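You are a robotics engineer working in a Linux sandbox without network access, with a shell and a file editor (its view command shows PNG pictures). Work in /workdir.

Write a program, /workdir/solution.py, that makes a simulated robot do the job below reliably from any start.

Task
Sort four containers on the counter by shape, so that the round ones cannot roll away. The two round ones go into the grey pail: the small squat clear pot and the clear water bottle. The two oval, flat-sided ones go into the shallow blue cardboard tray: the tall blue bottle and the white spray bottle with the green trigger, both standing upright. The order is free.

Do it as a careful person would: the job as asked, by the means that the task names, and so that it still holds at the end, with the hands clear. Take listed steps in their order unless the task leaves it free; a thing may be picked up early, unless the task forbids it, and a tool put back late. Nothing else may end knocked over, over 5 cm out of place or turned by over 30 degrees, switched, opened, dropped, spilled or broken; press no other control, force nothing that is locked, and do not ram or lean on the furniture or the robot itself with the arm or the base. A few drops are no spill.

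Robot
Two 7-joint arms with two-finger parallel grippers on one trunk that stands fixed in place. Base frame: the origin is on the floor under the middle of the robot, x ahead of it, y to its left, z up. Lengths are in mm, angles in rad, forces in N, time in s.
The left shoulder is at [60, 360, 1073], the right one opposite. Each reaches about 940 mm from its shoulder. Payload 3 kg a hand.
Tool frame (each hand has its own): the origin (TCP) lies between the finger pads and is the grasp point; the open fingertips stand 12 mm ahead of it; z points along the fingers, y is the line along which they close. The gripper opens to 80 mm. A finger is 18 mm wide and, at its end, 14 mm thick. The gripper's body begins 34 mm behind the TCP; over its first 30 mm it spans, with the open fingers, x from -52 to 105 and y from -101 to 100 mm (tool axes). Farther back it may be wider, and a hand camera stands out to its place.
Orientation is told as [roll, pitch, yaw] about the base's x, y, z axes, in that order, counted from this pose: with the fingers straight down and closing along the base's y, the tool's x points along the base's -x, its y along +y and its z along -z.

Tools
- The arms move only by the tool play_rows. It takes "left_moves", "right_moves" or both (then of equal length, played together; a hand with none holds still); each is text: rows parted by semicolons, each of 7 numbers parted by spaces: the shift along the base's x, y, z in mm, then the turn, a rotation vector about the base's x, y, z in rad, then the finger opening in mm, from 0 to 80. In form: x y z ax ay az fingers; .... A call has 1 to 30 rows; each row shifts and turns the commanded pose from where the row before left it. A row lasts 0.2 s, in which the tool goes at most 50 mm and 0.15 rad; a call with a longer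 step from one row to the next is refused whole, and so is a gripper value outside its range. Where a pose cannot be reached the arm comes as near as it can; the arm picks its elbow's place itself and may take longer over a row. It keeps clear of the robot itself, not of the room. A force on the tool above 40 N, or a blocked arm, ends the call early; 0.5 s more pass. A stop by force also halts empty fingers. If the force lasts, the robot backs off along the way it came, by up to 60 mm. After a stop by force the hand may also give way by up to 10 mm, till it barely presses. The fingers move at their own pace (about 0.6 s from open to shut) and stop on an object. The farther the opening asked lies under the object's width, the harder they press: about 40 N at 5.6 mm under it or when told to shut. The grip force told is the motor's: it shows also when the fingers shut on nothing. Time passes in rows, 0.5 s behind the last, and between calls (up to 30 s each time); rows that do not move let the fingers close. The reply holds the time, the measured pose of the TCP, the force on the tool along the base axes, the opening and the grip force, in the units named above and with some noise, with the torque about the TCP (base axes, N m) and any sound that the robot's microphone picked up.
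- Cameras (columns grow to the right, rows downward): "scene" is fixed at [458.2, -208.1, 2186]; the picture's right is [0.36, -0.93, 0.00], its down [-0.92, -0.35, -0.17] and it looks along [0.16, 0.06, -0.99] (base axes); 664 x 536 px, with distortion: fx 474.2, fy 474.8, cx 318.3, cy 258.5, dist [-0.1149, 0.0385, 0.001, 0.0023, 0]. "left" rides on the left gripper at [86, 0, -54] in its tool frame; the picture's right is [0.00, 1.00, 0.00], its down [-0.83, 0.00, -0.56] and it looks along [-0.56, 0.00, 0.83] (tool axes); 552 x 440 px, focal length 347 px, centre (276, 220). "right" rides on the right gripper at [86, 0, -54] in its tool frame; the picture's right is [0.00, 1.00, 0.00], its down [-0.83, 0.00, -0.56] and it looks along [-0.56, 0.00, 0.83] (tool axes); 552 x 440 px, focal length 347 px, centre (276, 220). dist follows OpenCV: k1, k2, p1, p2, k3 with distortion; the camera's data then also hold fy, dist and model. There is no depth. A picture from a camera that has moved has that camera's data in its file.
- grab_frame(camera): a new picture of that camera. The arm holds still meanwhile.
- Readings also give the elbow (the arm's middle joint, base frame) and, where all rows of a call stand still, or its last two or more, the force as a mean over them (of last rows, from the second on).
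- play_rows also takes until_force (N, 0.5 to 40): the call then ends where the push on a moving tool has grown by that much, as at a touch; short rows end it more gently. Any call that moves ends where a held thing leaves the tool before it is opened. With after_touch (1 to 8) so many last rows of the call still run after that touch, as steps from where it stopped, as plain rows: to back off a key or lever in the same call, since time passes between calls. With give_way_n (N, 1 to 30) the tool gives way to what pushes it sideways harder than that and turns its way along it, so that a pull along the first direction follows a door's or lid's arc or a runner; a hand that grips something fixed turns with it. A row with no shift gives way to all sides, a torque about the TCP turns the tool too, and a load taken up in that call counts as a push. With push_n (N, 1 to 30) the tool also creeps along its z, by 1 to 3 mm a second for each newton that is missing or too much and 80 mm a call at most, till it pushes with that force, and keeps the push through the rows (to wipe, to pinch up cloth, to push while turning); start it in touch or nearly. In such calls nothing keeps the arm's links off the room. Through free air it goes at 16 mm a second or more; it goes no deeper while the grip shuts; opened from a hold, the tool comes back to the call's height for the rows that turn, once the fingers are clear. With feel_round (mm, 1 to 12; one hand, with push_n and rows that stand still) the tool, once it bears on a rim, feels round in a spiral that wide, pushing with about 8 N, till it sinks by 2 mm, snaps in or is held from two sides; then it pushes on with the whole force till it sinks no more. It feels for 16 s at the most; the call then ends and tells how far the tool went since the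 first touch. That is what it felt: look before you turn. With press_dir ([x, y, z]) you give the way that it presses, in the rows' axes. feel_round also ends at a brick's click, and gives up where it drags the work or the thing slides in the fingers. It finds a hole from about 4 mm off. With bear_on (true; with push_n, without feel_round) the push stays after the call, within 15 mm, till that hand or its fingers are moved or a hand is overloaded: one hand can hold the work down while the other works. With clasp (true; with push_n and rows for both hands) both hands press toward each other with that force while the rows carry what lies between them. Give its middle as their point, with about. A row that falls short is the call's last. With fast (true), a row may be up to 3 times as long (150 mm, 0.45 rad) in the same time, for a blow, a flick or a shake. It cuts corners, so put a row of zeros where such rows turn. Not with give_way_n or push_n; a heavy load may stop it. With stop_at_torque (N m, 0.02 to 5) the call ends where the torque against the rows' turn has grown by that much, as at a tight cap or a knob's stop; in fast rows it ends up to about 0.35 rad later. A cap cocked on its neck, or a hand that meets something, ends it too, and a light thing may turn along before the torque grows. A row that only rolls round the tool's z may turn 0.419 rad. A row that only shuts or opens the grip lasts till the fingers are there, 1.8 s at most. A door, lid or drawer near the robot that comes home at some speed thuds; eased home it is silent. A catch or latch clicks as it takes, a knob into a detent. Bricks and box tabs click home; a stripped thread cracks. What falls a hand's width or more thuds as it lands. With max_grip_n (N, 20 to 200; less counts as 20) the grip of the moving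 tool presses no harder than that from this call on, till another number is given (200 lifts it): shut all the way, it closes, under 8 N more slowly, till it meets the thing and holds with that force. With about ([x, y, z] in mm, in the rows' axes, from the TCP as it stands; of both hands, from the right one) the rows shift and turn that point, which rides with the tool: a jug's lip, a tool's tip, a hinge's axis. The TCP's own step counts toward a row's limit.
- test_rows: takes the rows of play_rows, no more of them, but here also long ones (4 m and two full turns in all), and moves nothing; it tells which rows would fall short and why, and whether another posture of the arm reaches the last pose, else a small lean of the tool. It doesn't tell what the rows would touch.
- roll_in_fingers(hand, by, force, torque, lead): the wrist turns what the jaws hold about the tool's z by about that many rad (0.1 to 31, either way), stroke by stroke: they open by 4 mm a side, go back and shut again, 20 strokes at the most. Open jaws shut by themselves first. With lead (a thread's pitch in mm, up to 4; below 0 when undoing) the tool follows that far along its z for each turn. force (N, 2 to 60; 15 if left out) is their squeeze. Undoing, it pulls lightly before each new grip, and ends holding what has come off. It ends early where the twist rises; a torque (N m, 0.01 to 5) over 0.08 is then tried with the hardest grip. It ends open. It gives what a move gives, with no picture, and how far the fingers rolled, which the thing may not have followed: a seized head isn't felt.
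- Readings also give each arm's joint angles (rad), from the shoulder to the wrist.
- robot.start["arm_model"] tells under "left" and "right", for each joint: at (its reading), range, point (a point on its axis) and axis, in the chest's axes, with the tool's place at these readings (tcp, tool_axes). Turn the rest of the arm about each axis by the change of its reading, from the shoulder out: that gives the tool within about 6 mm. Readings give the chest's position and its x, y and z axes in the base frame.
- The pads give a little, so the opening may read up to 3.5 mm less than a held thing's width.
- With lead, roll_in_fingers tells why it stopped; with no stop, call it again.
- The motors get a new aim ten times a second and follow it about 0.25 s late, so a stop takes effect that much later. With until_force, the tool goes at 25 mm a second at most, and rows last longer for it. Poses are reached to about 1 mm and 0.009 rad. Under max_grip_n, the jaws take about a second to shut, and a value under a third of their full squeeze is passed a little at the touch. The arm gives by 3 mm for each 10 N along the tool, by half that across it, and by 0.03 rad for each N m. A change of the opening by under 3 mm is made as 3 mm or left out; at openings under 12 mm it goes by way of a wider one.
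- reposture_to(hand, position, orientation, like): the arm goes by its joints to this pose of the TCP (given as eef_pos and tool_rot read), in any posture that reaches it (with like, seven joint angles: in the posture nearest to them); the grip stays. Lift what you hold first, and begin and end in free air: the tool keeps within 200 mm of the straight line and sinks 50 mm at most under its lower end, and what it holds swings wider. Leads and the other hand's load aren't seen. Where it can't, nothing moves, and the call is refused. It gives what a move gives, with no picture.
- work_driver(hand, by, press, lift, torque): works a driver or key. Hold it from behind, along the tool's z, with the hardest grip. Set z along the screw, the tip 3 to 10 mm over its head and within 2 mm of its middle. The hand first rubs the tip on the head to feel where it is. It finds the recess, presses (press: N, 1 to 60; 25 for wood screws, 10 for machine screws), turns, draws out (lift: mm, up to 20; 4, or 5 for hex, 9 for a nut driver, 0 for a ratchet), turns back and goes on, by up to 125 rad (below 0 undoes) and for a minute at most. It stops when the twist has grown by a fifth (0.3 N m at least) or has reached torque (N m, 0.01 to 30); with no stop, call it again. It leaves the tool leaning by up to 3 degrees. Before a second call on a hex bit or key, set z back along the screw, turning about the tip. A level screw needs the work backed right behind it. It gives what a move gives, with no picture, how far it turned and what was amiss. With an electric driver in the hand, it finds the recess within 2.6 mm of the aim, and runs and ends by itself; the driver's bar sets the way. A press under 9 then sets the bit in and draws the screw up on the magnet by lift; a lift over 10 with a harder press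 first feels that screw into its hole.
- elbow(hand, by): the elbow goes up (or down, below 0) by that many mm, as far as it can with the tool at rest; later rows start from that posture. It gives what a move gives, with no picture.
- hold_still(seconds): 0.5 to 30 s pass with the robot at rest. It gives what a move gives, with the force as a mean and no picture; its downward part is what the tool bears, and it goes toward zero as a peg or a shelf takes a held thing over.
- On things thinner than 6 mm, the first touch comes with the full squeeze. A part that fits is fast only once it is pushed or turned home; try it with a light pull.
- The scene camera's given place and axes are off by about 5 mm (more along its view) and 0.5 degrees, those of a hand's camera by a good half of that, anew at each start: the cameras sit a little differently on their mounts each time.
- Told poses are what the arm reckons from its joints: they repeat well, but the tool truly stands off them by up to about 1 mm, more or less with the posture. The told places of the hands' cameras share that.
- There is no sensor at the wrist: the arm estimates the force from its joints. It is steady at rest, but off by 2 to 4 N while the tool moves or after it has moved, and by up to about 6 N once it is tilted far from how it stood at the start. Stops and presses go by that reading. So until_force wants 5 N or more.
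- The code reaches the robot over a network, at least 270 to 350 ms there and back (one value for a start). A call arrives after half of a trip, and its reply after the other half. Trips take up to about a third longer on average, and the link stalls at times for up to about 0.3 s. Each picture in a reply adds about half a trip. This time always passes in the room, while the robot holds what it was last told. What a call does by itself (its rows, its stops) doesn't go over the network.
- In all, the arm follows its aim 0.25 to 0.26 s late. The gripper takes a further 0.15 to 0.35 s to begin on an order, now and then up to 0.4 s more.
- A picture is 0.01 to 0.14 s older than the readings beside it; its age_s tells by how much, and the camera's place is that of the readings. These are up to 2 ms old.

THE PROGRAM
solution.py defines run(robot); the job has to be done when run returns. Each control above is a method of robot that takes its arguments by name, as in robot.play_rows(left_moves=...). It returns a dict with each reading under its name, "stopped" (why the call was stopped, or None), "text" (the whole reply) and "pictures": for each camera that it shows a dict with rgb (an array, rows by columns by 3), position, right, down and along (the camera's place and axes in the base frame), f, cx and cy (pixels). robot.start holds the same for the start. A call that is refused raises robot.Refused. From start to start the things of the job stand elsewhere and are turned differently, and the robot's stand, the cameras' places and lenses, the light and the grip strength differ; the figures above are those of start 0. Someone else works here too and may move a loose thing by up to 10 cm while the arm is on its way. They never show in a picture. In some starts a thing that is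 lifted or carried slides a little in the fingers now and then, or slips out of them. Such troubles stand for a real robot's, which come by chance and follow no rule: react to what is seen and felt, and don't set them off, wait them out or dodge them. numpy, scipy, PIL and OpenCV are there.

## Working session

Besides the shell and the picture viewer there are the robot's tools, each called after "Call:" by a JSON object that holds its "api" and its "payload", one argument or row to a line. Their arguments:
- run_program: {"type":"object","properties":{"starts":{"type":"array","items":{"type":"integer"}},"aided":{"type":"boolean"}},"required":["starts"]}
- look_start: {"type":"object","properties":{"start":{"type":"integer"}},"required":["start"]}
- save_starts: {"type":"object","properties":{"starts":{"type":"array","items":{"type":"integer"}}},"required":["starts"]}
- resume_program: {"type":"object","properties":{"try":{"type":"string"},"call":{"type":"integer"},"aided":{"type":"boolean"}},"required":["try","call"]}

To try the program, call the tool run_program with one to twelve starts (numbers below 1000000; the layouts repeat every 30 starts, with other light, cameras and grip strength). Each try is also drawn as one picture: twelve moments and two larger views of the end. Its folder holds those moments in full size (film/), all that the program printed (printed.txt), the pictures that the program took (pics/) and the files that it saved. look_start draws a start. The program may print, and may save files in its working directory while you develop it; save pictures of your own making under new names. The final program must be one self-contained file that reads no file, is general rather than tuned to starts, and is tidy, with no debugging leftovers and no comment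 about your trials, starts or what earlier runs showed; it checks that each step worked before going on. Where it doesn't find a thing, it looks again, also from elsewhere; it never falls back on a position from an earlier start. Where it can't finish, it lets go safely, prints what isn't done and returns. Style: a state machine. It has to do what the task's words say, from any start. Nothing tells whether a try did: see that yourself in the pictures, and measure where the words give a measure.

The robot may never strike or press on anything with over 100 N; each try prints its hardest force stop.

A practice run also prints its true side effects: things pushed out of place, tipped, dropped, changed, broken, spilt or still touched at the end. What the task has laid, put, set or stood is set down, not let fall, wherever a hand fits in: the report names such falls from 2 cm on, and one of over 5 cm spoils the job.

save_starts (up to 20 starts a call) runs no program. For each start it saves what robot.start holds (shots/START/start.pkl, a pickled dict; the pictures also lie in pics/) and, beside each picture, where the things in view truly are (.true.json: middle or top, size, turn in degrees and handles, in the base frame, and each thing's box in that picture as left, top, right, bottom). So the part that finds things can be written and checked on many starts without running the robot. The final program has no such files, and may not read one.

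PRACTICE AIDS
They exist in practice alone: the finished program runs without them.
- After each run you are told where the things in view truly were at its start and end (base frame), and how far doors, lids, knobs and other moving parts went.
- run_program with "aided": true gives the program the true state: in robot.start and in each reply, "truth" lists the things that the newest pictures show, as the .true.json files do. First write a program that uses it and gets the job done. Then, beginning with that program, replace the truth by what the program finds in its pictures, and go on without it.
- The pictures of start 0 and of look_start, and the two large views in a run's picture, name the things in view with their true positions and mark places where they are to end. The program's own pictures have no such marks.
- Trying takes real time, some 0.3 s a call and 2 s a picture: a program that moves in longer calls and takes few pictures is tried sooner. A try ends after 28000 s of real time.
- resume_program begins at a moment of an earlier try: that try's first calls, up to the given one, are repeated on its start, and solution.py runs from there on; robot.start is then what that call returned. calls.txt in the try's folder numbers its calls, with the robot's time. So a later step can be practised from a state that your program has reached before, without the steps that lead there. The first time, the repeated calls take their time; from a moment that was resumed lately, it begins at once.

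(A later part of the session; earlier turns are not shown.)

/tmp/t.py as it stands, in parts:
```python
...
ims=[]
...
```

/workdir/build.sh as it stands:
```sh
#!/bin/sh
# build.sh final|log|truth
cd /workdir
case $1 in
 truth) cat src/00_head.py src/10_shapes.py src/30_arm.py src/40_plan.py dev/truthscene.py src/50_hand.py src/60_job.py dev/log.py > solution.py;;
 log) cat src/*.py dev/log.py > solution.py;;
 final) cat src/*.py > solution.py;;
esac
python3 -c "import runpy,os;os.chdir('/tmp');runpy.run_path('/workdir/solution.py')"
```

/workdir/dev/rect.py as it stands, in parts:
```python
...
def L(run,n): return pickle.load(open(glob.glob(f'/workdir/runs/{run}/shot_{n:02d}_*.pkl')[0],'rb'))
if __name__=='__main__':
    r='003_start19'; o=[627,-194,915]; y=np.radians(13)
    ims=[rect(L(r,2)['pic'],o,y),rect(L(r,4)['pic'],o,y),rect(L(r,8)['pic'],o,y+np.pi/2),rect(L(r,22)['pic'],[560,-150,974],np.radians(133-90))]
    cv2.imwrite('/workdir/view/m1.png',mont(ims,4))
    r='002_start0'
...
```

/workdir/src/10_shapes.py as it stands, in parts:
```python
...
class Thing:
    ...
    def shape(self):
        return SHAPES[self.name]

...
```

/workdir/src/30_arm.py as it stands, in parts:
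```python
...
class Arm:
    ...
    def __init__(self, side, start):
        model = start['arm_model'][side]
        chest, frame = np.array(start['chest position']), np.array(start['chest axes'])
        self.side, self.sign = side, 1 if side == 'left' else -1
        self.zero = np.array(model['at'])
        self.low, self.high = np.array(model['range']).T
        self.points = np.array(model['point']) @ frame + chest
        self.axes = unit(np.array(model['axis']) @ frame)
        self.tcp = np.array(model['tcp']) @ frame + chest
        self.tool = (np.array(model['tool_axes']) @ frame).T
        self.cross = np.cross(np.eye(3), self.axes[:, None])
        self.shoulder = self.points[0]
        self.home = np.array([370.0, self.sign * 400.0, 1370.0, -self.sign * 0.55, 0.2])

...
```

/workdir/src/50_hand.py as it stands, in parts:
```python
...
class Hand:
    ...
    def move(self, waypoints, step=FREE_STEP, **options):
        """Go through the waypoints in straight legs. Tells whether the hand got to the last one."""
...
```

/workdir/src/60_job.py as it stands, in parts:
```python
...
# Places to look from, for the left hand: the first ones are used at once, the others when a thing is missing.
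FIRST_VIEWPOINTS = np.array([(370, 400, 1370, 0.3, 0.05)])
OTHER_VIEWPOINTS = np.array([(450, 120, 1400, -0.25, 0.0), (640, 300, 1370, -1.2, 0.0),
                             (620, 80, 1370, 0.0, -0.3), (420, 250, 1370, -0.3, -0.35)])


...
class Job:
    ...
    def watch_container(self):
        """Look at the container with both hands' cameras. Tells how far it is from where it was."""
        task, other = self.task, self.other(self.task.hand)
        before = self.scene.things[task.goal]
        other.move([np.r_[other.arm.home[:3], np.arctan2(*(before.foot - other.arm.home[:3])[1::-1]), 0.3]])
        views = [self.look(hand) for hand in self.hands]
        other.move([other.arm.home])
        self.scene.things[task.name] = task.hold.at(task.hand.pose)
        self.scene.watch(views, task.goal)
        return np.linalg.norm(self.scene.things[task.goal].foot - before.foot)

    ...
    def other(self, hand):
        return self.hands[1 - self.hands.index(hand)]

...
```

Call:
{"api": "run_program", "payload": {
  "starts": [2,4,6,10],
  "aided": true
}}

```text
start 2: the program ran to its end; ended at 220 s after 124 calls; force stops 0; side effects: none; picture: runs/016_start2/film.png
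truly, at the start (base frame, mm): spray bottle middle [929.0, -276.0, 1050.0], turned -160.0 degrees; painting set box top [655.0, -600.0, 918.0], turned -169.0 degrees; fabric softener middle [541.0, -334.0, 1046.0], turned -87.0 degrees; touch-up pot middle [668.0, 49.0, 925.0], turned -11.0 degrees; water bottle middle [550.0, 12.0, 1021.0], turned -153.0 degrees; lid middle [550.0, 12.0, 1125.0], turned -153.0 degrees; lid middle [541.0, -334.0, 1163.0], turned -87.0 degrees; paint pail middle [571.0, 297.0, 998.0], turned 141.0 degrees
truly, at the end (base frame, mm): spray bottle middle [540.0, -621.0, 1087.0], turned -163.0 degrees; painting set box top [655.0, -600.0, 918.0], turned -169.0 degrees; fabric softener middle [732.0, -585.0, 1083.0], turned -82.0 degrees; touch-up pot middle [541.0, 298.0, 929.0], turned -13.0 degrees; water bottle middle [604.0, 291.0, 1025.0], turned -142.0 degrees; lid middle [604.0, 291.0, 1129.0], turned -142.0 degrees; spray bottle trigger middle [575.0, -611.0, 1177.0], turned to -0.0 degrees (shut 0.0, open 20.0); lid middle [732.0, -585.0, 1200.0], turned -82.0 degrees; paint pail middle [571.0, 297.0, 998.0], turned 141.0 degrees
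truly, parts that move: spray bottle trigger turns from 0 (shut) to 20 (open) degrees: -0 at the start, -0 to -0 on the way, -0 at the end; peninsula top drawer slides from 0 (shut) to 400 (open) mm: 0 at the start, 0 to 0 on the way, 0 at the end; wall anchor case lid turns from 0 (shut) to 120 (open) degrees: -0 at the start, -0 to -0 on the way, -0 at the end
Done: the pot and the water bottle are in the pail, the two oval bottles stand in the tray.
 | blR12 acgydrv | spR39 acgydrv | clL88 acgydrv | waL10 acgydrv []
{'cl': ([-30.0, 1.0, 14.0], 0), 'wa': ([33.0, -6.0, 110.0], 0)}

start 4: the program ran to its end; ended at 271 s after 141 calls; force stops 0; side effects: none; picture: runs/016_start4/film.png
truly, at the start (base frame, mm): spray bottle middle [893.0, -235.0, 1050.0], turned -173.0 degrees; painting set box top [655.0, -650.0, 918.0], turned -169.0 degrees; fabric softener middle [570.0, -257.0, 1046.0], turned -121.0 degrees; touch-up pot middle [576.0, -32.0, 925.0], turned 164.0 degrees; pail grey top [595.0, 249.0, 919.0], turned 8.0 degrees; water bottle middle [755.0, -77.0, 1021.0], turned 96.0 degrees; lid middle [570.0, -257.0, 1163.0], turned -121.0 degrees; lid middle [755.0, -77.0, 1125.0], turned 96.0 degrees; paint pail middle [595.0, 249.0, 998.0], turned 8.0 degrees
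truly, at the end (base frame, mm): spray bottle middle [540.0, -673.0, 1087.0], turned -168.0 degrees; painting set box top [655.0, -650.0, 918.0], turned -169.0 degrees; fabric softener middle [714.0, -639.0, 1083.0], turned -130.0 degrees; touch-up pot middle [624.0, 233.0, 949.0], turned 156.0 degrees; water bottle middle [564.0, 260.0, 1025.0], turned 103.0 degrees; lid middle [564.0, 260.0, 1129.0], turned 103.0 degrees; lid middle [714.0, -639.0, 1200.0], turned -130.0 degrees
truly, parts that move: spray bottle trigger turns from 0 (shut) to 20 (open) degrees: -0 at the start, -0 to -0 on the way, -0 at the end; peninsula top drawer slides from 0 (shut) to 400 (open) mm: 0 at the start, 0 to 0 on the way, 0 at the end; dishwasher rinse button slides from 0 (shut) to 3 (open) mm: -0 at the start, -0 to -0 on the way, -0 at the end; wall anchor case lid turns from 0 (shut) to 120 (open) degrees: -0 at the start, -0 to -0 on the way, -0 at the end
Done: the pot and the water bottle are in the pail, the two oval bottles stand in the tray.
 | blR23 acgydrv | spR36 acgW | spR36 acgydrv | clL14 acacgydrv | waL19 acgydrv ['t85 grip and): the held thing left the tool; the comma']
{'cl': ([29.0, -16.0, 34.0], 79), 'wa': ([-31.0, 11.0, 110.0], 0)}

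start 6: the program ran to its end; ended at 282 s after 155 calls; force stops 0; side effects: none; picture: runs/016_start6/film.png
truly, at the start (base frame, mm): spray bottle middle [788.0, -355.0, 1050.0], turned -94.0 degrees; painting set box top [705.0, -600.0, 918.0], turned -169.0 degrees; fabric softener middle [664.0, -364.0, 1046.0], turned 163.0 degrees; touch-up pot middle [562.0, -91.0, 925.0], turned 103.0 degrees; water bottle middle [870.0, 37.0, 1021.0], turned -154.0 degrees; lid middle [664.0, -364.0, 1163.0], turned 163.0 degrees; spray bottle trigger middle [791.0, -318.0, 1140.0], turned to -0.0 degrees (shut 0.0, open 20.0)
truly, at the end (base frame, mm): spray bottle middle [586.0, -619.0, 1087.0], turned -102.0 degrees; painting set box top [705.0, -600.0, 918.0], turned -169.0 degrees; fabric softener middle [802.0, -582.0, 1083.0], turned 162.0 degrees; water bottle middle [691.0, 178.0, 1045.0], turned -149.0 degrees; spray bottle trigger middle [594.0, -583.0, 1177.0], turned to -0.0 degrees (shut 0.0, open 20.0); lid middle [692.0, 178.0, 1148.0], turned -149.0 degrees
truly, parts that move: spray bottle trigger turns from 0 (shut) to 20 (open) degrees: -0 at the start, -0 to -0 on the way, -0 at the end; dishwasher rinse button slides from 0 (shut) to 3 (open) mm: -0 at the start, -0 to -0 on the way, -0 at the end; dishwasher start button slides from 0 (shut) to 3 (open) mm: -0 at the start, -0 to -0 on the way, -0 at the end; dishwasher cancel button slides from 0 (shut) to 3 (open) mm: -0 at the start, -0 to -0 on the way, -0 at the end; peninsula top drawer slides from 0 (shut) to 400 (open) mm: 0 at the start, 0 to 0 on the way, 0 at the end
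Done: the pot and the water bottle are in the pail, the two oval bottles stand in the tray.
 | blR37 acgPrv | blR37 acgydrv | spR41 acgydrv | clL14 acgydrv | waL31 acgydrv []
{'cl': ([-18.0, 12.0, 14.0], 0), 'wa': ([-18.0, 11.0, 130.0], 0)}

start 10: the program ran to its end; ended at 237 s after 128 calls; force stops 0; side effects: none; picture: runs/016_start10/film.png
truly, at the start (base frame, mm): spray bottle middle [974.0, -208.0, 1050.0], turned 22.0 degrees; painting set box top [705.0, -550.0, 918.0], turned -169.0 degrees; fabric softener middle [603.0, -241.0, 1046.0], turned 131.0 degrees; touch-up pot middle [779.0, 64.0, 925.0], turned 84.0 degrees; water bottle middle [918.0, 82.0, 1021.0], turned -146.0 degrees; lid middle [603.0, -241.0, 1163.0], turned 131.0 degrees; paint pail middle [641.0, 108.0, 998.0], turned 4.0 degrees
truly, at the end (base frame, mm): spray bottle middle [574.0, -571.0, 1087.0], turned -8.0 degrees; painting set box top [705.0, -550.0, 918.0], turned -169.0 degrees; fabric softener middle [743.0, -543.0, 1083.0], turned 135.0 degrees; touch-up pot middle [632.0, 137.0, 950.0], turned 79.0 degrees; water bottle middle [638.0, 71.0, 1025.0], turned -106.0 degrees; spray bottle trigger middle [538.0, -566.0, 1177.0], turned to -0.0 degrees (shut 0.0, open 20.0); lid middle [744.0, -543.0, 1200.0], turned 135.0 degrees
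truly, parts that move: spray bottle trigger turns from 0 (shut) to 20 (open) degrees: -0 at the start, -0 to -0 on the way, -0 at the end; peninsula top drawer slides from 0 (shut) to 400 (open) mm: 0 at the start, 0 to 0 on the way, 0 at the end
Done: the pot and the water bottle are in the pail, the two oval bottles stand in the tray.
 | blR33 acgydrv | spR208 acgydrv | clR196 acgydrv | waL48 acgydrv []
{'cl': ([-9.0, 32.0, 35.0], 79), 'wa': ([-3.0, -34.0, 110.0], 0)}
```

```bash
cd /workdir; cat > dev/looks.py <<'E'
import pickle,glob,cv2,numpy as np,sys
def load(run,n):
    d=pickle.load(open(f'/workdir/runs/{run}/look_{n:03d}.pkl','rb')); d['pic']['rgb']=cv2.imdecode(d['pic']['rgb'],1); d['id']=f'{run[:3]}s{run.split("start")[1]}:{n}'; return d
def count(run): return len(glob.glob(f'/workdir/runs/{run}/look_*.pkl'))
def mont(ims,cols):
    h=max(i.shape[0] for i in ims); w=max(i.shape[1] for i in ims); rows=(len(ims)+cols-1)//cols
    out=np.zeros((rows*h,cols*w,3),np.uint8)
    for k,i in enumerate(ims):
        r,c=divmod(k,cols); out[r*h:r*h+i.shape[0],c*w:c*w+i.shape[1]]=i
    return out
def label(im,t): im=np.ascontiguousarray(im); cv2.putText(im,t,(4,14),0,0.45,(0,0,0),3); cv2.putText(im,t,(4,14),0,0.45,(0,255,255),1); return im
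if __name__=='__main__':
    cols=int(sys.argv[1]); sc=float(sys.argv[2]); ims=[]
    for a in sys.argv[3:]:
        run,ns=a.split(':')
        for n in (range(count(run)) if ns=='all' else map(int,ns.split(','))):
            d=load(run,n); ims.append(label(cv2.resize(d['pic']['rgb'][:,:,::-1],None,fx=sc,fy=sc,interpolation=cv2.INTER_AREA),d['id']+' '+d['state']))
    cv2.imwrite('/workdir/view/m1.png',mont(ims,cols))
E
python3 dev/looks.py 8 0.44 016_start10:all; ls runs/016_start10/look* | wc -l
```

```text
55
```

View /workdir/view/m1.png

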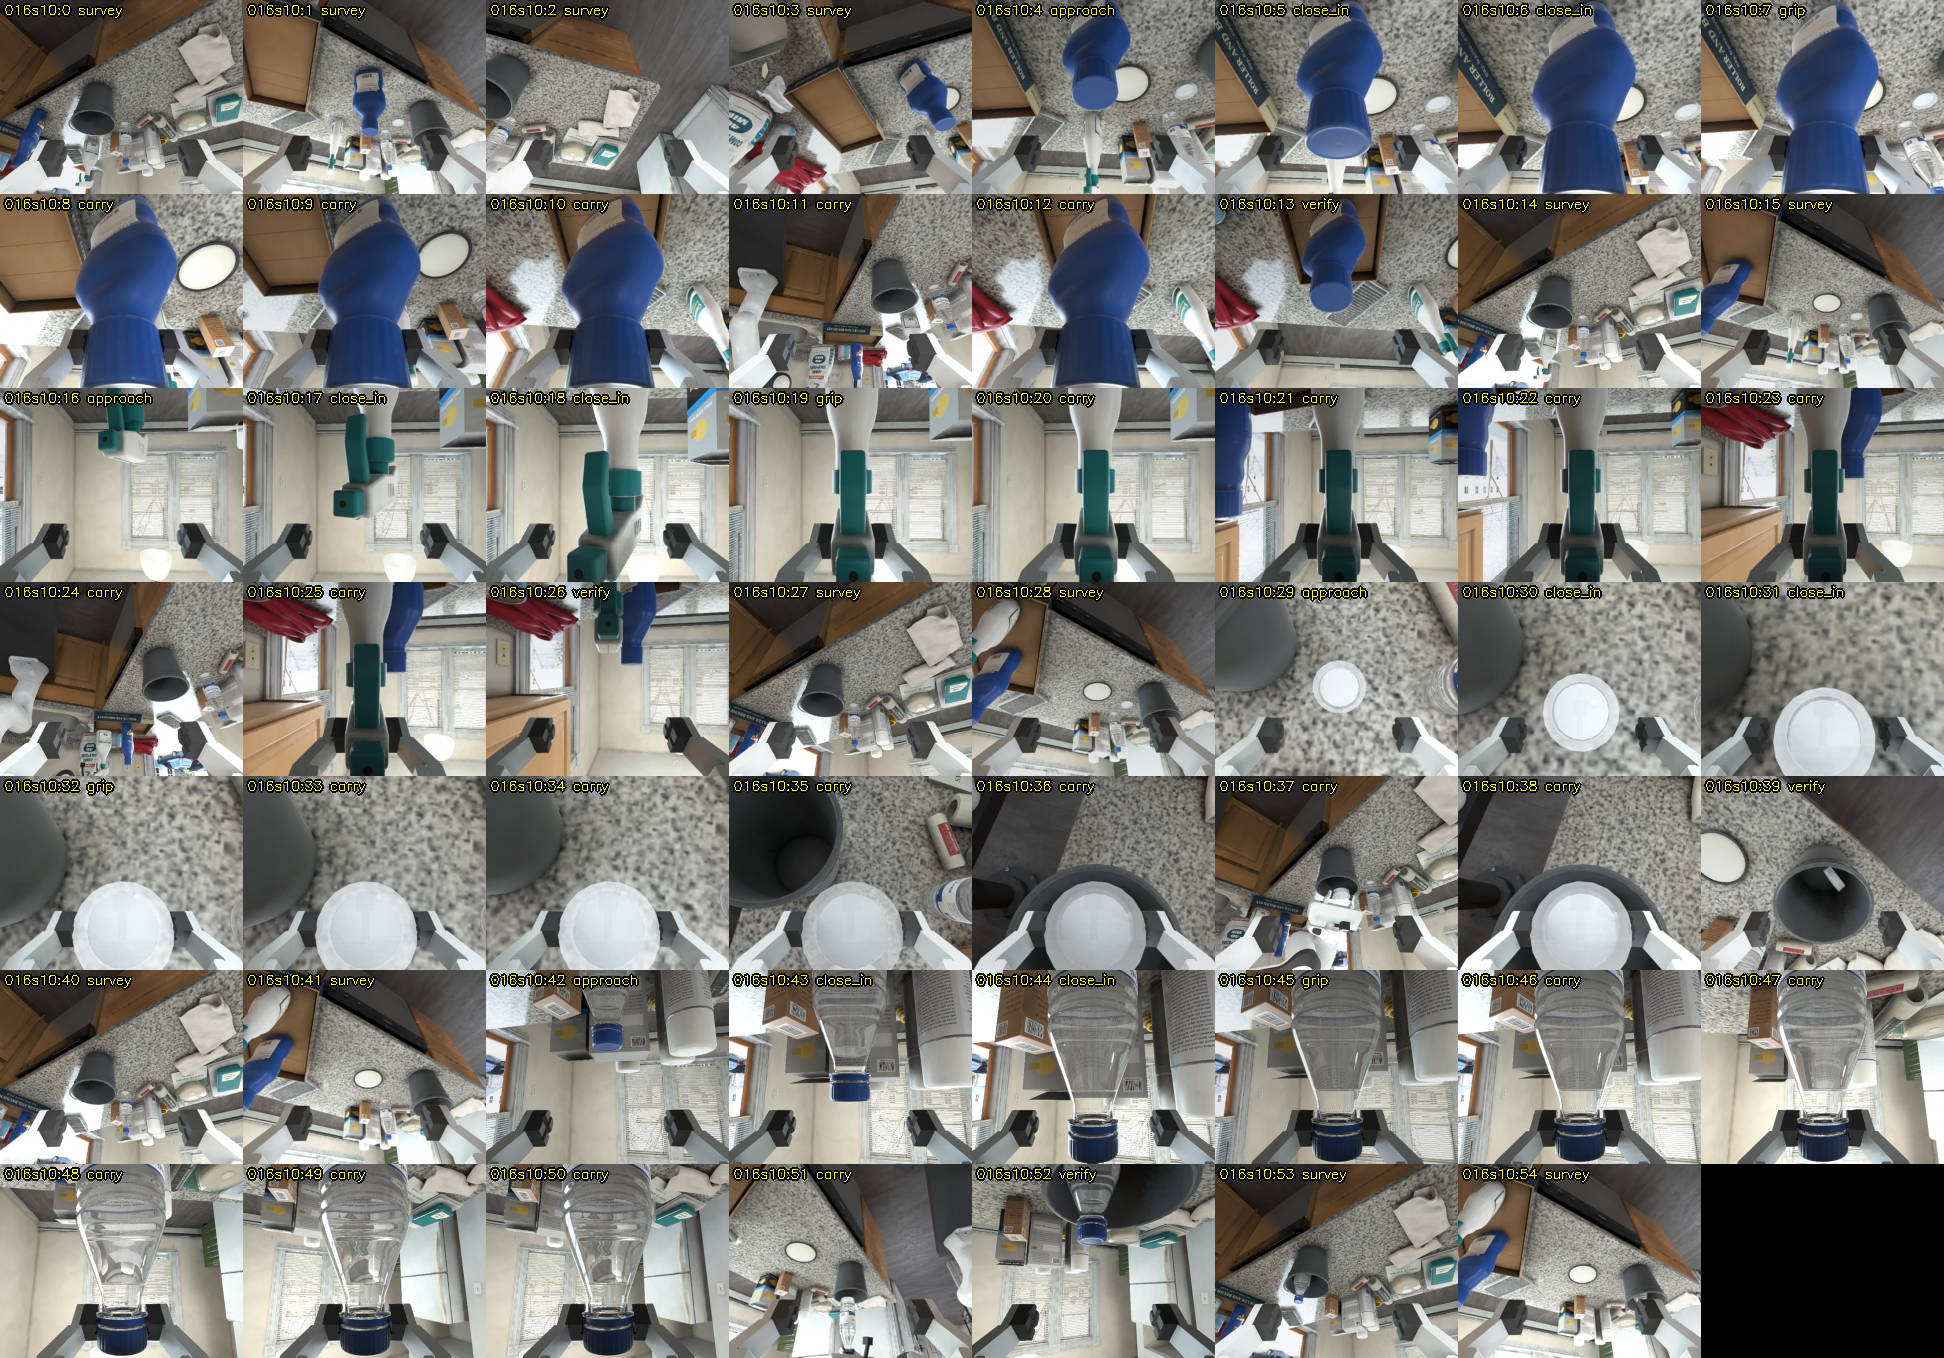

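```bash
cd /workdir; python3 - <<'E'
s=open('src/30_arm.py').read()
s=s.replace("np.array([370.0, self.sign * 400.0, 1370.0, -self.sign * 0.55, 0.2])","np.array([430.0, self.sign * 400.0, 1380.0, -0.7 if side == 'left' else 0.2, 0.15])")
open('src/30_arm.py','w').write(s)
s=open('src/60_job.py').read()
s=s.replace('''FIRST_VIEWPOINTS = np.array([(370, 400, 1370, 0.3, 0.05)])
OTHER_VIEWPOINTS = np.array([(450, 120, 1400, -0.25, 0.0), (640, 300, 1370, -1.2, 0.0),
                             (620, 80, 1370, 0.0, -0.3), (420, 250, 1370, -0.3, -0.35)])
''','''FIRST_VIEWPOINTS = np.array([(560, 110, 1390, 0.0, -0.05)])
OTHER_VIEWPOINTS = np.array([(680, 330, 1370, -1.3, 0.0), (700, 60, 1350, 0.0, -0.3),
                             (430, 150, 1380, -0.2, -0.3), (450, 400, 1380, 0.4, 0.0)])
''')
s=s.replace('''        other.move([np.r_[other.arm.home[:3], np.arctan2(*(before.foot - other.arm.home[:3])[1::-1]), 0.3]])
''','''        post = other.arm.home.copy()
        post[1] = other.arm.sign * np.clip(other.arm.sign * before.foot[1] + 480, 150, 400)
        dx, dy = before.foot[:2] - post[:2]
        other.move([np.r_[post[:3], np.arctan2(dy, dx), 0.3]])
''')
open('src/60_job.py','w').write(s)
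E
./build.sh truth; OMP_NUM_THREADS=1 python3 dev/mock.py 7
```

```text
== 7
Done: the pot and the water bottle are in the pail, the two oval bottles stand in the tray.
 | blR6 acgydrv | spR54 acgydrv | clL14 acgydrv | waL18 acgydrv []
{'cl': ([25.0, -14.0, 4.0], 0), 'wa': ([-35.0, 6.0, 4.0], 0)}
```

Call:
{"api": "run_program", "payload": {
  "starts": [11,12,13,14,15,16,17,18,19],
  "aided": true
}}

```text
start 11: the program ran to its end; ended at 228 s after 128 calls; force stops 0; side effects: none; picture: runs/017_start11/film.png
truly, at the start (base frame, mm): spray bottle middle [770.0, -311.0, 1050.0], turned -97.0 degrees; painting set box top [705.0, -550.0, 918.0], turned -169.0 degrees; fabric softener middle [592.0, -142.0, 1046.0], turned -81.0 degrees; touch-up pot middle [604.0, 39.0, 925.0], turned -56.0 degrees; pail grey top [667.0, 224.0, 919.0], turned 149.0 degrees; water bottle middle [856.0, 92.0, 1021.0], turned 174.0 degrees; lid middle [592.0, -142.0, 1163.0], turned -81.0 degrees; spray bottle trigger middle [775.0, -274.0, 1140.0], turned to -0.0 degrees (shut 0.0, open 20.0)
truly, at the end (base frame, mm): spray bottle middle [589.0, -570.0, 1087.0], turned -98.0 degrees; painting set box top [705.0, -550.0, 918.0], turned -169.0 degrees; fabric softener middle [785.0, -535.0, 1083.0], turned -90.0 degrees; water bottle middle [679.0, 235.0, 1045.0], turned 179.0 degrees; spray bottle trigger middle [594.0, -534.0, 1177.0], turned to -0.0 degrees (shut 0.0, open 20.0); lid middle [679.0, 235.0, 1148.0], turned 179.0 degrees; lid middle [785.0, -535.0, 1200.0], turned -90.0 degrees
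truly, parts that move: spray bottle trigger turns from 0 (shut) to 20 (open) degrees: -0 at the start, -0 to -0 on the way, -0 at the end; peninsula top drawer slides from 0 (shut) to 400 (open) mm: 0 at the start, 0 to 0 on the way, 0 at the end; dishwasher rinse button slides from 0 (shut) to 3 (open) mm: -0 at the start, -0 to -0 on the way, -0 at the end
Done: the pot and the water bottle are in the pail, the two oval bottles stand in the tray.
 | blR35 acgydrv | spR10 acgydrv | clL20 acgydrv | waL15 acgydrv []
{'cl': ([8.0, 10.0, 14.0], 0), 'wa': ([11.0, 11.0, 130.0], 0)}

start 12: the program ran to its end; ended at 252 s after 135 calls; force stops 0; side effects: none; picture: runs/017_start12/film.png
truly, at the start (base frame, mm): spray bottle middle [785.0, -194.0, 1050.0], turned -55.0 degrees; painting set box top [555.0, -550.0, 918.0], turned -169.0 degrees; fabric softener middle [428.0, -174.0, 1046.0], turned 118.0 degrees; touch-up pot middle [636.0, 130.0, 925.0], turned 108.0 degrees; pail grey top [608.0, 279.0, 919.0], turned -173.0 degrees; water bottle middle [622.0, 9.0, 1021.0], turned 10.0 degrees; lid middle [428.0, -174.0, 1163.0], turned 118.0 degrees; lid middle [622.0, 9.0, 1125.0], turned 10.0 degrees; spray bottle trigger middle [763.0, -164.0, 1140.0], turned to -0.0 degrees (shut 0.0, open 20.0); paint pail middle [608.0, 279.0, 998.0], turned -173.0 degrees
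truly, at the end (base frame, mm): spray bottle middle [435.0, -569.0, 1087.0], turned -58.0 degrees; painting set box top [555.0, -550.0, 918.0], turned -169.0 degrees; fabric softener middle [652.0, -531.0, 1083.0], turned 116.0 degrees; touch-up pot middle [624.0, 303.0, 929.0], turned 107.0 degrees; water bottle middle [590.0, 249.0, 1025.0], turned 13.0 degrees; spray bottle trigger middle [415.0, -538.0, 1177.0], turned to -0.0 degrees (shut 0.0, open 20.0); lid middle [652.0, -531.0, 1200.0], turned 116.0 degrees; lid middle [590.0, 249.0, 1129.0], turned 13.0 degrees
truly, parts that move: spray bottle trigger turns from 0 (shut) to 20 (open) degrees: -0 at the start, -0 to -0 on the way, -0 at the end; wall anchor case lid turns from 0 (shut) to 120 (open) degrees: -0 at the start, -0 to -0 on the way, -0 at the end
Done: the pot and the water bottle are in the pail, the two oval bottles stand in the tray.
 | blR6 acgydrv | spR29 acgW | spR21 acgydrv | clL155 acgydrv | waL17 acgydrv ['t88 grip and): the held thing left the tool; the comma']
{'cl': ([16.0, 25.0, 14.0], 0), 'wa': ([-18.0, -29.0, 110.0], 0)}

start 13: the program ran to its end; ended at 231 s after 126 calls; force stops 0; side effects: none; picture: runs/017_start13/film.png
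truly, at the start (base frame, mm): spray bottle middle [888.0, -264.0, 1050.0], turned 96.0 degrees; painting set box top [655.0, -600.0, 918.0], turned -169.0 degrees; fabric softener middle [567.0, -281.0, 1046.0], turned 177.0 degrees; touch-up pot middle [520.0, -75.0, 925.0], turned -56.0 degrees; pail grey top [679.0, 233.0, 919.0], turned 77.0 degrees; water bottle middle [789.0, 13.0, 1021.0], turned 26.0 degrees; lid middle [567.0, -281.0, 1163.0], turned 177.0 degrees; lid middle [789.0, 13.0, 1125.0], turned 26.0 degrees; paint pail middle [679.0, 233.0, 998.0], turned 77.0 degrees
truly, at the end (base frame, mm): spray bottle middle [540.0, -626.0, 1087.0], turned 136.0 degrees; painting set box top [655.0, -600.0, 918.0], turned -169.0 degrees; fabric softener middle [735.0, -584.0, 1083.0], turned 177.0 degrees; water bottle middle [668.0, 244.0, 1045.0], turned 28.0 degrees; lid middle [668.0, 243.0, 1148.0], turned 28.0 degrees; lid middle [735.0, -584.0, 1200.0], turned 177.0 degrees
truly, parts that move: spray bottle trigger turns from 0 (shut) to 20 (open) degrees: -0 at the start, -0 to -0 on the way, -0 at the end; dishwasher rinse button slides from 0 (shut) to 3 (open) mm: -0 at the start, -0 to -0 on the way, -0 at the end; dishwasher start button slides from 0 (shut) to 3 (open) mm: -0 at the start, -0 to -0 on the way, -0 at the end; peninsula top drawer slides from 0 (shut) to 400 (open) mm: 0 at the start, 0 to 0 on the way, 0 at the end
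Done: the pot and the water bottle are in the pail, the two oval bottles stand in the tray.
 | blR11 acgydrv | spR123 acgydrv | clL13 acgydrv | waL13 acgydrv []
{'cl': ([-14.0, 13.0, 14.0], 0), 'wa': ([-11.0, 11.0, 130.0], 0)}

start 14: the program ran to its end; ended at 257 s after 140 calls; force stops 0; side effects: none; picture: runs/017_start14/film.png
truly, at the start (base frame, mm): spray bottle middle [766.0, -339.0, 1050.0], turned 73.0 degrees; painting set box top [705.0, -600.0, 918.0], turned -169.0 degrees; fabric softener middle [606.0, -365.0, 1046.0], turned 15.0 degrees; touch-up pot middle [587.0, -13.0, 925.0], turned 145.0 degrees; pail grey top [677.0, 180.0, 919.0], turned 126.0 degrees; water bottle middle [728.0, 5.0, 1021.0], turned 53.0 degrees; lid middle [606.0, -365.0, 1163.0], turned 15.0 degrees; lid middle [728.0, 5.0, 1125.0], turned 53.0 degrees; spray bottle trigger middle [756.0, -375.0, 1140.0], turned to -0.0 degrees (shut 0.0, open 20.0); paint pail middle [677.0, 180.0, 998.0], turned 126.0 degrees
truly, at the end (base frame, mm): spray bottle middle [585.0, -627.0, 1087.0], turned 78.0 degrees; painting set box top [705.0, -600.0, 918.0], turned -169.0 degrees; fabric softener middle [805.0, -586.0, 1083.0], turned 14.0 degrees; touch-up pot middle [704.0, 190.0, 929.0], turned 150.0 degrees; pail grey top [675.0, 180.0, 919.0], turned 126.0 degrees; water bottle middle [643.0, 172.0, 1025.0], turned 64.0 degrees; lid middle [642.0, 172.0, 1129.0], turned 64.0 degrees
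truly, parts that move: spray bottle trigger turns from 0 (shut) to 20 (open) degrees: -0 at the start, -0 to -0 on the way, -0 at the end; dishwasher rinse button slides from 0 (shut) to 3 (open) mm: -0 at the start, -0 to -0 on the way, -0 at the end; peninsula top drawer slides from 0 (shut) to 400 (open) mm: 0 at the start, 0 to 0 on the way, 0 at the end
Done: the pot and the water bottle are in the pail, the two oval bottles stand in the tray.
 | blR37 acgW | blR37 acgydrv | spR9 acgydrv | clL18 acgydrv | waL17 acgydrv ['t35 grip and): the held thing left the tool; the comma']
{'cl': ([29.0, 10.0, 14.0], 0), 'wa': ([-32.0, -8.0, 110.0], 0)}

start 15: the program ran to its end; ended at 274 s after 145 calls; force stops 0; side effects: none; picture: runs/017_start15/film.png
truly, at the start (base frame, mm): spray bottle middle [948.0, -198.0, 1050.0], turned 27.0 degrees; painting set box top [655.0, -600.0, 918.0], turned -169.0 degrees; fabric softener middle [646.0, -352.0, 1046.0], turned -132.0 degrees; touch-up pot middle [583.0, -54.0, 925.0], turned -9.0 degrees; water bottle middle [684.0, 3.0, 1021.0], turned -59.0 degrees; lid middle [646.0, -352.0, 1163.0], turned -132.0 degrees; lid middle [684.0, 3.0, 1125.0], turned -59.0 degrees
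truly, at the end (base frame, mm): spray bottle middle [534.0, -625.0, 1087.0], turned 31.0 degrees; painting set box top [655.0, -600.0, 918.0], turned -169.0 degrees; fabric softener middle [735.0, -586.0, 1083.0], turned -141.0 degrees; touch-up pot middle [610.0, 150.0, 950.0], turned 0.0 degrees; water bottle middle [547.0, 163.0, 1025.0], turned -36.0 degrees; spray bottle trigger middle [502.0, -644.0, 1177.0], turned to -0.0 degrees (shut 0.0, open 20.0); lid middle [547.0, 163.0, 1129.0], turned -36.0 degrees; lid middle [735.0, -586.0, 1200.0], turned -141.0 degrees
truly, parts that move: spray bottle trigger turns from 0 (shut) to 20 (open) degrees: -0 at the start, -0 to -0 on the way, -0 at the end; dishwasher rinse button slides from 0 (shut) to 3 (open) mm: -0 at the start, -0 to -0 on the way, -0 at the end; dishwasher start button slides from 0 (shut) to 3 (open) mm: -0 at the start, -0 to -0 on the way, -0 at the end; peninsula top drawer slides from 0 (shut) to 400 (open) mm: 0 at the start, 0 to 0 on the way, 0 at the end
Done: the pot and the water bottle are in the pail, the two oval bottles stand in the tray.
 | blR12 acgydrv | spR115 acgPrv | spR111 acgydrv | clL40 acgydrv | waL11 acgydrv []
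{'cl': ([30.0, -13.0, 35.0], 79), 'wa': ([-33.0, 0.0, 110.0], 0)}

start 16: the program ran to its end; ended at 232 s after 126 calls; force stops 0; side effects: none; picture: runs/017_start16/film.png
truly, at the start (base frame, mm): spray bottle middle [824.0, -354.0, 1050.0], turned -17.0 degrees; painting set box top [705.0, -600.0, 918.0], turned -169.0 degrees; fabric softener middle [618.0, -266.0, 1046.0], turned -112.0 degrees; touch-up pot middle [593.0, -75.0, 925.0], turned 138.0 degrees; pail grey top [696.0, 92.0, 919.0], turned -177.0 degrees; water bottle middle [898.0, 35.0, 1021.0], turned -15.0 degrees; lid middle [618.0, -266.0, 1163.0], turned -112.0 degrees; paint pail middle [696.0, 92.0, 998.0], turned -177.0 degrees; spray bottle trigger middle [788.0, -344.0, 1140.0], turned to -0.0 degrees (shut 0.0, open 20.0)
truly, at the end (base frame, mm): spray bottle middle [761.0, -587.0, 1087.0], turned -12.0 degrees; painting set box top [705.0, -600.0, 918.0], turned -169.0 degrees; fabric softener middle [588.0, -624.0, 1083.0], turned -112.0 degrees; touch-up pot middle [703.0, 62.0, 929.0], turned 142.0 degrees; pail grey top [696.0, 93.0, 919.0], turned -177.0 degrees; water bottle middle [700.0, 127.0, 1025.0], turned -15.0 degrees; lid middle [588.0, -624.0, 1200.0], turned -112.0 degrees; spray bottle trigger middle [726.0, -580.0, 1177.0], turned to -0.0 degrees (shut 0.0, open 20.0)
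truly, parts that move: spray bottle trigger turns from 0 (shut) to 20 (open) degrees: -0 at the start, -0 to -0 on the way, -0 at the end; dishwasher rinse button slides from 0 (shut) to 3 (open) mm: -0 at the start, -0 to -0 on the way, -0 at the end; dishwasher start button slides from 0 (shut) to 3 (open) mm: -0 at the start, -0 to -0 on the way, -0 at the end; peninsula top drawer slides from 0 (shut) to 400 (open) mm: 0 at the start, 0 to 0 on the way, 0 at the end
Done: the pot and the water bottle are in the pail, the two oval bottles stand in the tray.
 | spR29 acgydrv | blR10 acgydrv | clL18 acgydrv | waL53 acgydrv []
{'cl': ([7.0, -31.0, 14.0], 0), 'wa': ([4.0, 34.0, 110.0], 0)}

start 17: the program ran to its end; ended at 236 s after 125 calls; force stops 0; side effects: none; picture: runs/017_start17/film.png
truly, at the start (base frame, mm): spray bottle middle [635.0, -354.0, 1050.0], turned 51.0 degrees; painting set box top [655.0, -600.0, 918.0], turned -169.0 degrees; fabric softener middle [513.0, -249.0, 1046.0], turned -78.0 degrees; touch-up pot middle [518.0, -79.0, 925.0], turned -112.0 degrees; water bottle middle [863.0, 28.0, 1021.0], turned -126.0 degrees; spray bottle trigger middle [613.0, -383.0, 1140.0], turned to -0.0 degrees (shut 0.0, open 20.0); lid middle [513.0, -249.0, 1163.0], turned -78.0 degrees; paint pail middle [635.0, 144.0, 998.0], turned -88.0 degrees; lid middle [863.0, 28.0, 1125.0], turned -126.0 degrees
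truly, at the end (base frame, mm): spray bottle middle [536.0, -625.0, 1087.0], turned 46.0 degrees; painting set box top [655.0, -600.0, 918.0], turned -169.0 degrees; fabric softener middle [733.0, -584.0, 1083.0], turned -82.0 degrees; water bottle middle [621.0, 170.0, 1025.0], turned -149.0 degrees; spray bottle trigger middle [510.0, -651.0, 1177.0], turned to -0.0 degrees (shut 0.0, open 20.0); lid middle [621.0, 170.0, 1129.0], turned -149.0 degrees; lid middle [733.0, -584.0, 1200.0], turned -82.0 degrees
truly, parts that move: spray bottle trigger turns from 0 (shut) to 20 (open) degrees: -0 at the start, -0 to -0 on the way, -0 at the end; dishwasher rinse button slides from 0 (shut) to 3 (open) mm: -0 at the start, -0 to -0 on the way, -0 at the end; dishwasher start button slides from 0 (shut) to 3 (open) mm: -0 at the start, -0 to -0 on the way, -0 at the end; peninsula top drawer slides from 0 (shut) to 400 (open) mm: 0 at the start, 0 to 0 on the way, 0 at the end
Done: the pot and the water bottle are in the pail, the two oval bottles stand in the tray.
 | blR13 acgydrv | spR6 acgydrv | clL14 acgydrv | waL32 acgydrv []
{'cl': ([17.0, -30.0, 14.0], 0), 'wa': ([-14.0, 27.0, 110.0], 0)}

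start 18: the program ran to its end; ended at 248 s after 131 calls; force stops 0; side effects: none; picture: runs/017_start18/film.png
truly, at the start (base frame, mm): spray bottle middle [890.0, -165.0, 1050.0], turned 99.0 degrees; painting set box top [655.0, -550.0, 918.0], turned -169.0 degrees; fabric softener middle [529.0, -153.0, 1046.0], turned 71.0 degrees; touch-up pot middle [524.0, 113.0, 925.0], turned -120.0 degrees; water bottle middle [784.0, 71.0, 1021.0], turned -19.0 degrees; lid middle [529.0, -153.0, 1163.0], turned 71.0 degrees; lid middle [784.0, 71.0, 1125.0], turned -19.0 degrees
truly, at the end (base frame, mm): spray bottle middle [541.0, -579.0, 1087.0], turned 126.0 degrees; painting set box top [655.0, -550.0, 918.0], turned -169.0 degrees; fabric softener middle [734.0, -536.0, 1083.0], turned 73.0 degrees; touch-up pot middle [655.0, 280.0, 929.0], turned -120.0 degrees; water bottle middle [717.0, 261.0, 1025.0], turned -19.0 degrees; spray bottle trigger middle [562.0, -609.0, 1177.0], turned to -0.0 degrees (shut 0.0, open 20.0); lid middle [734.0, -536.0, 1200.0], turned 73.0 degrees; lid middle [717.0, 261.0, 1129.0], turned -19.0 degrees
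truly, parts that move: spray bottle trigger turns from 0 (shut) to 20 (open) degrees: -0 at the start, -0 to -0 on the way, -0 at the end; peninsula top drawer slides from 0 (shut) to 400 (open) mm: 0 at the start, 0 to 0 on the way, 0 at the end
Done: the pot and the water bottle are in the pail, the two oval bottles stand in the tray.
 | blR12 acgydrv | spR160 acgydrv | clL14 acgydrv | waL14 acgydrv []
{'cl': ([-32.0, 7.0, 14.0], 0), 'wa': ([30.0, -12.0, 110.0], 0)}

start 19: the program ran to its end; ended at 236 s after 126 calls; force stops 0; side effects: none; picture: runs/017_start19/film.png
truly, at the start (base frame, mm): spray bottle middle [627.0, -194.0, 1050.0], turned -167.0 degrees; painting set box top [705.0, -600.0, 918.0], turned -169.0 degrees; fabric softener middle [698.0, -312.0, 1046.0], turned -159.0 degrees; touch-up pot middle [739.0, -35.0, 925.0], turned -85.0 degrees; pail grey top [629.0, 148.0, 919.0], turned 14.0 degrees; water bottle middle [863.0, 6.0, 1021.0], turned -151.0 degrees; lid middle [698.0, -312.0, 1163.0], turned -159.0 degrees; spray bottle trigger middle [663.0, -186.0, 1140.0], turned to -0.0 degrees (shut 0.0, open 20.0); paint pail middle [629.0, 148.0, 998.0], turned 14.0 degrees; lid middle [863.0, 6.0, 1125.0], turned -151.0 degrees
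truly, at the end (base frame, mm): spray bottle middle [806.0, -581.0, 1087.0], turned -177.0 degrees; painting set box top [705.0, -600.0, 918.0], turned -169.0 degrees; fabric softener middle [587.0, -623.0, 1083.0], turned -152.0 degrees; touch-up pot middle [638.0, 134.0, 929.0], turned -90.0 degrees; pail grey top [629.0, 148.0, 919.0], turned 14.0 degrees; water bottle middle [651.0, 129.0, 1045.0], turned -144.0 degrees; lid middle [587.0, -623.0, 1200.0], turned -152.0 degrees; lid middle [651.0, 129.0, 1148.0], turned -144.0 degrees
truly, parts that move: spray bottle trigger turns from 0 (shut) to 20 (open) degrees: -0 at the start, -0 to -0 on the way, -0 at the end; peninsula top drawer slides from 0 (shut) to 400 (open) mm: 0 at the start, 0 to 0 on the way, 0 at the end
Done: the pot and the water bottle are in the pail, the two oval bottles stand in the tray.
 | spR23 acgydrv | blR2 acgydrv | clL34 acgydrv | waL22 acgydrv []
{'cl': ([9.0, -14.0, 14.0], 0), 'wa': ([22.0, -19.0, 130.0], 0)}
```

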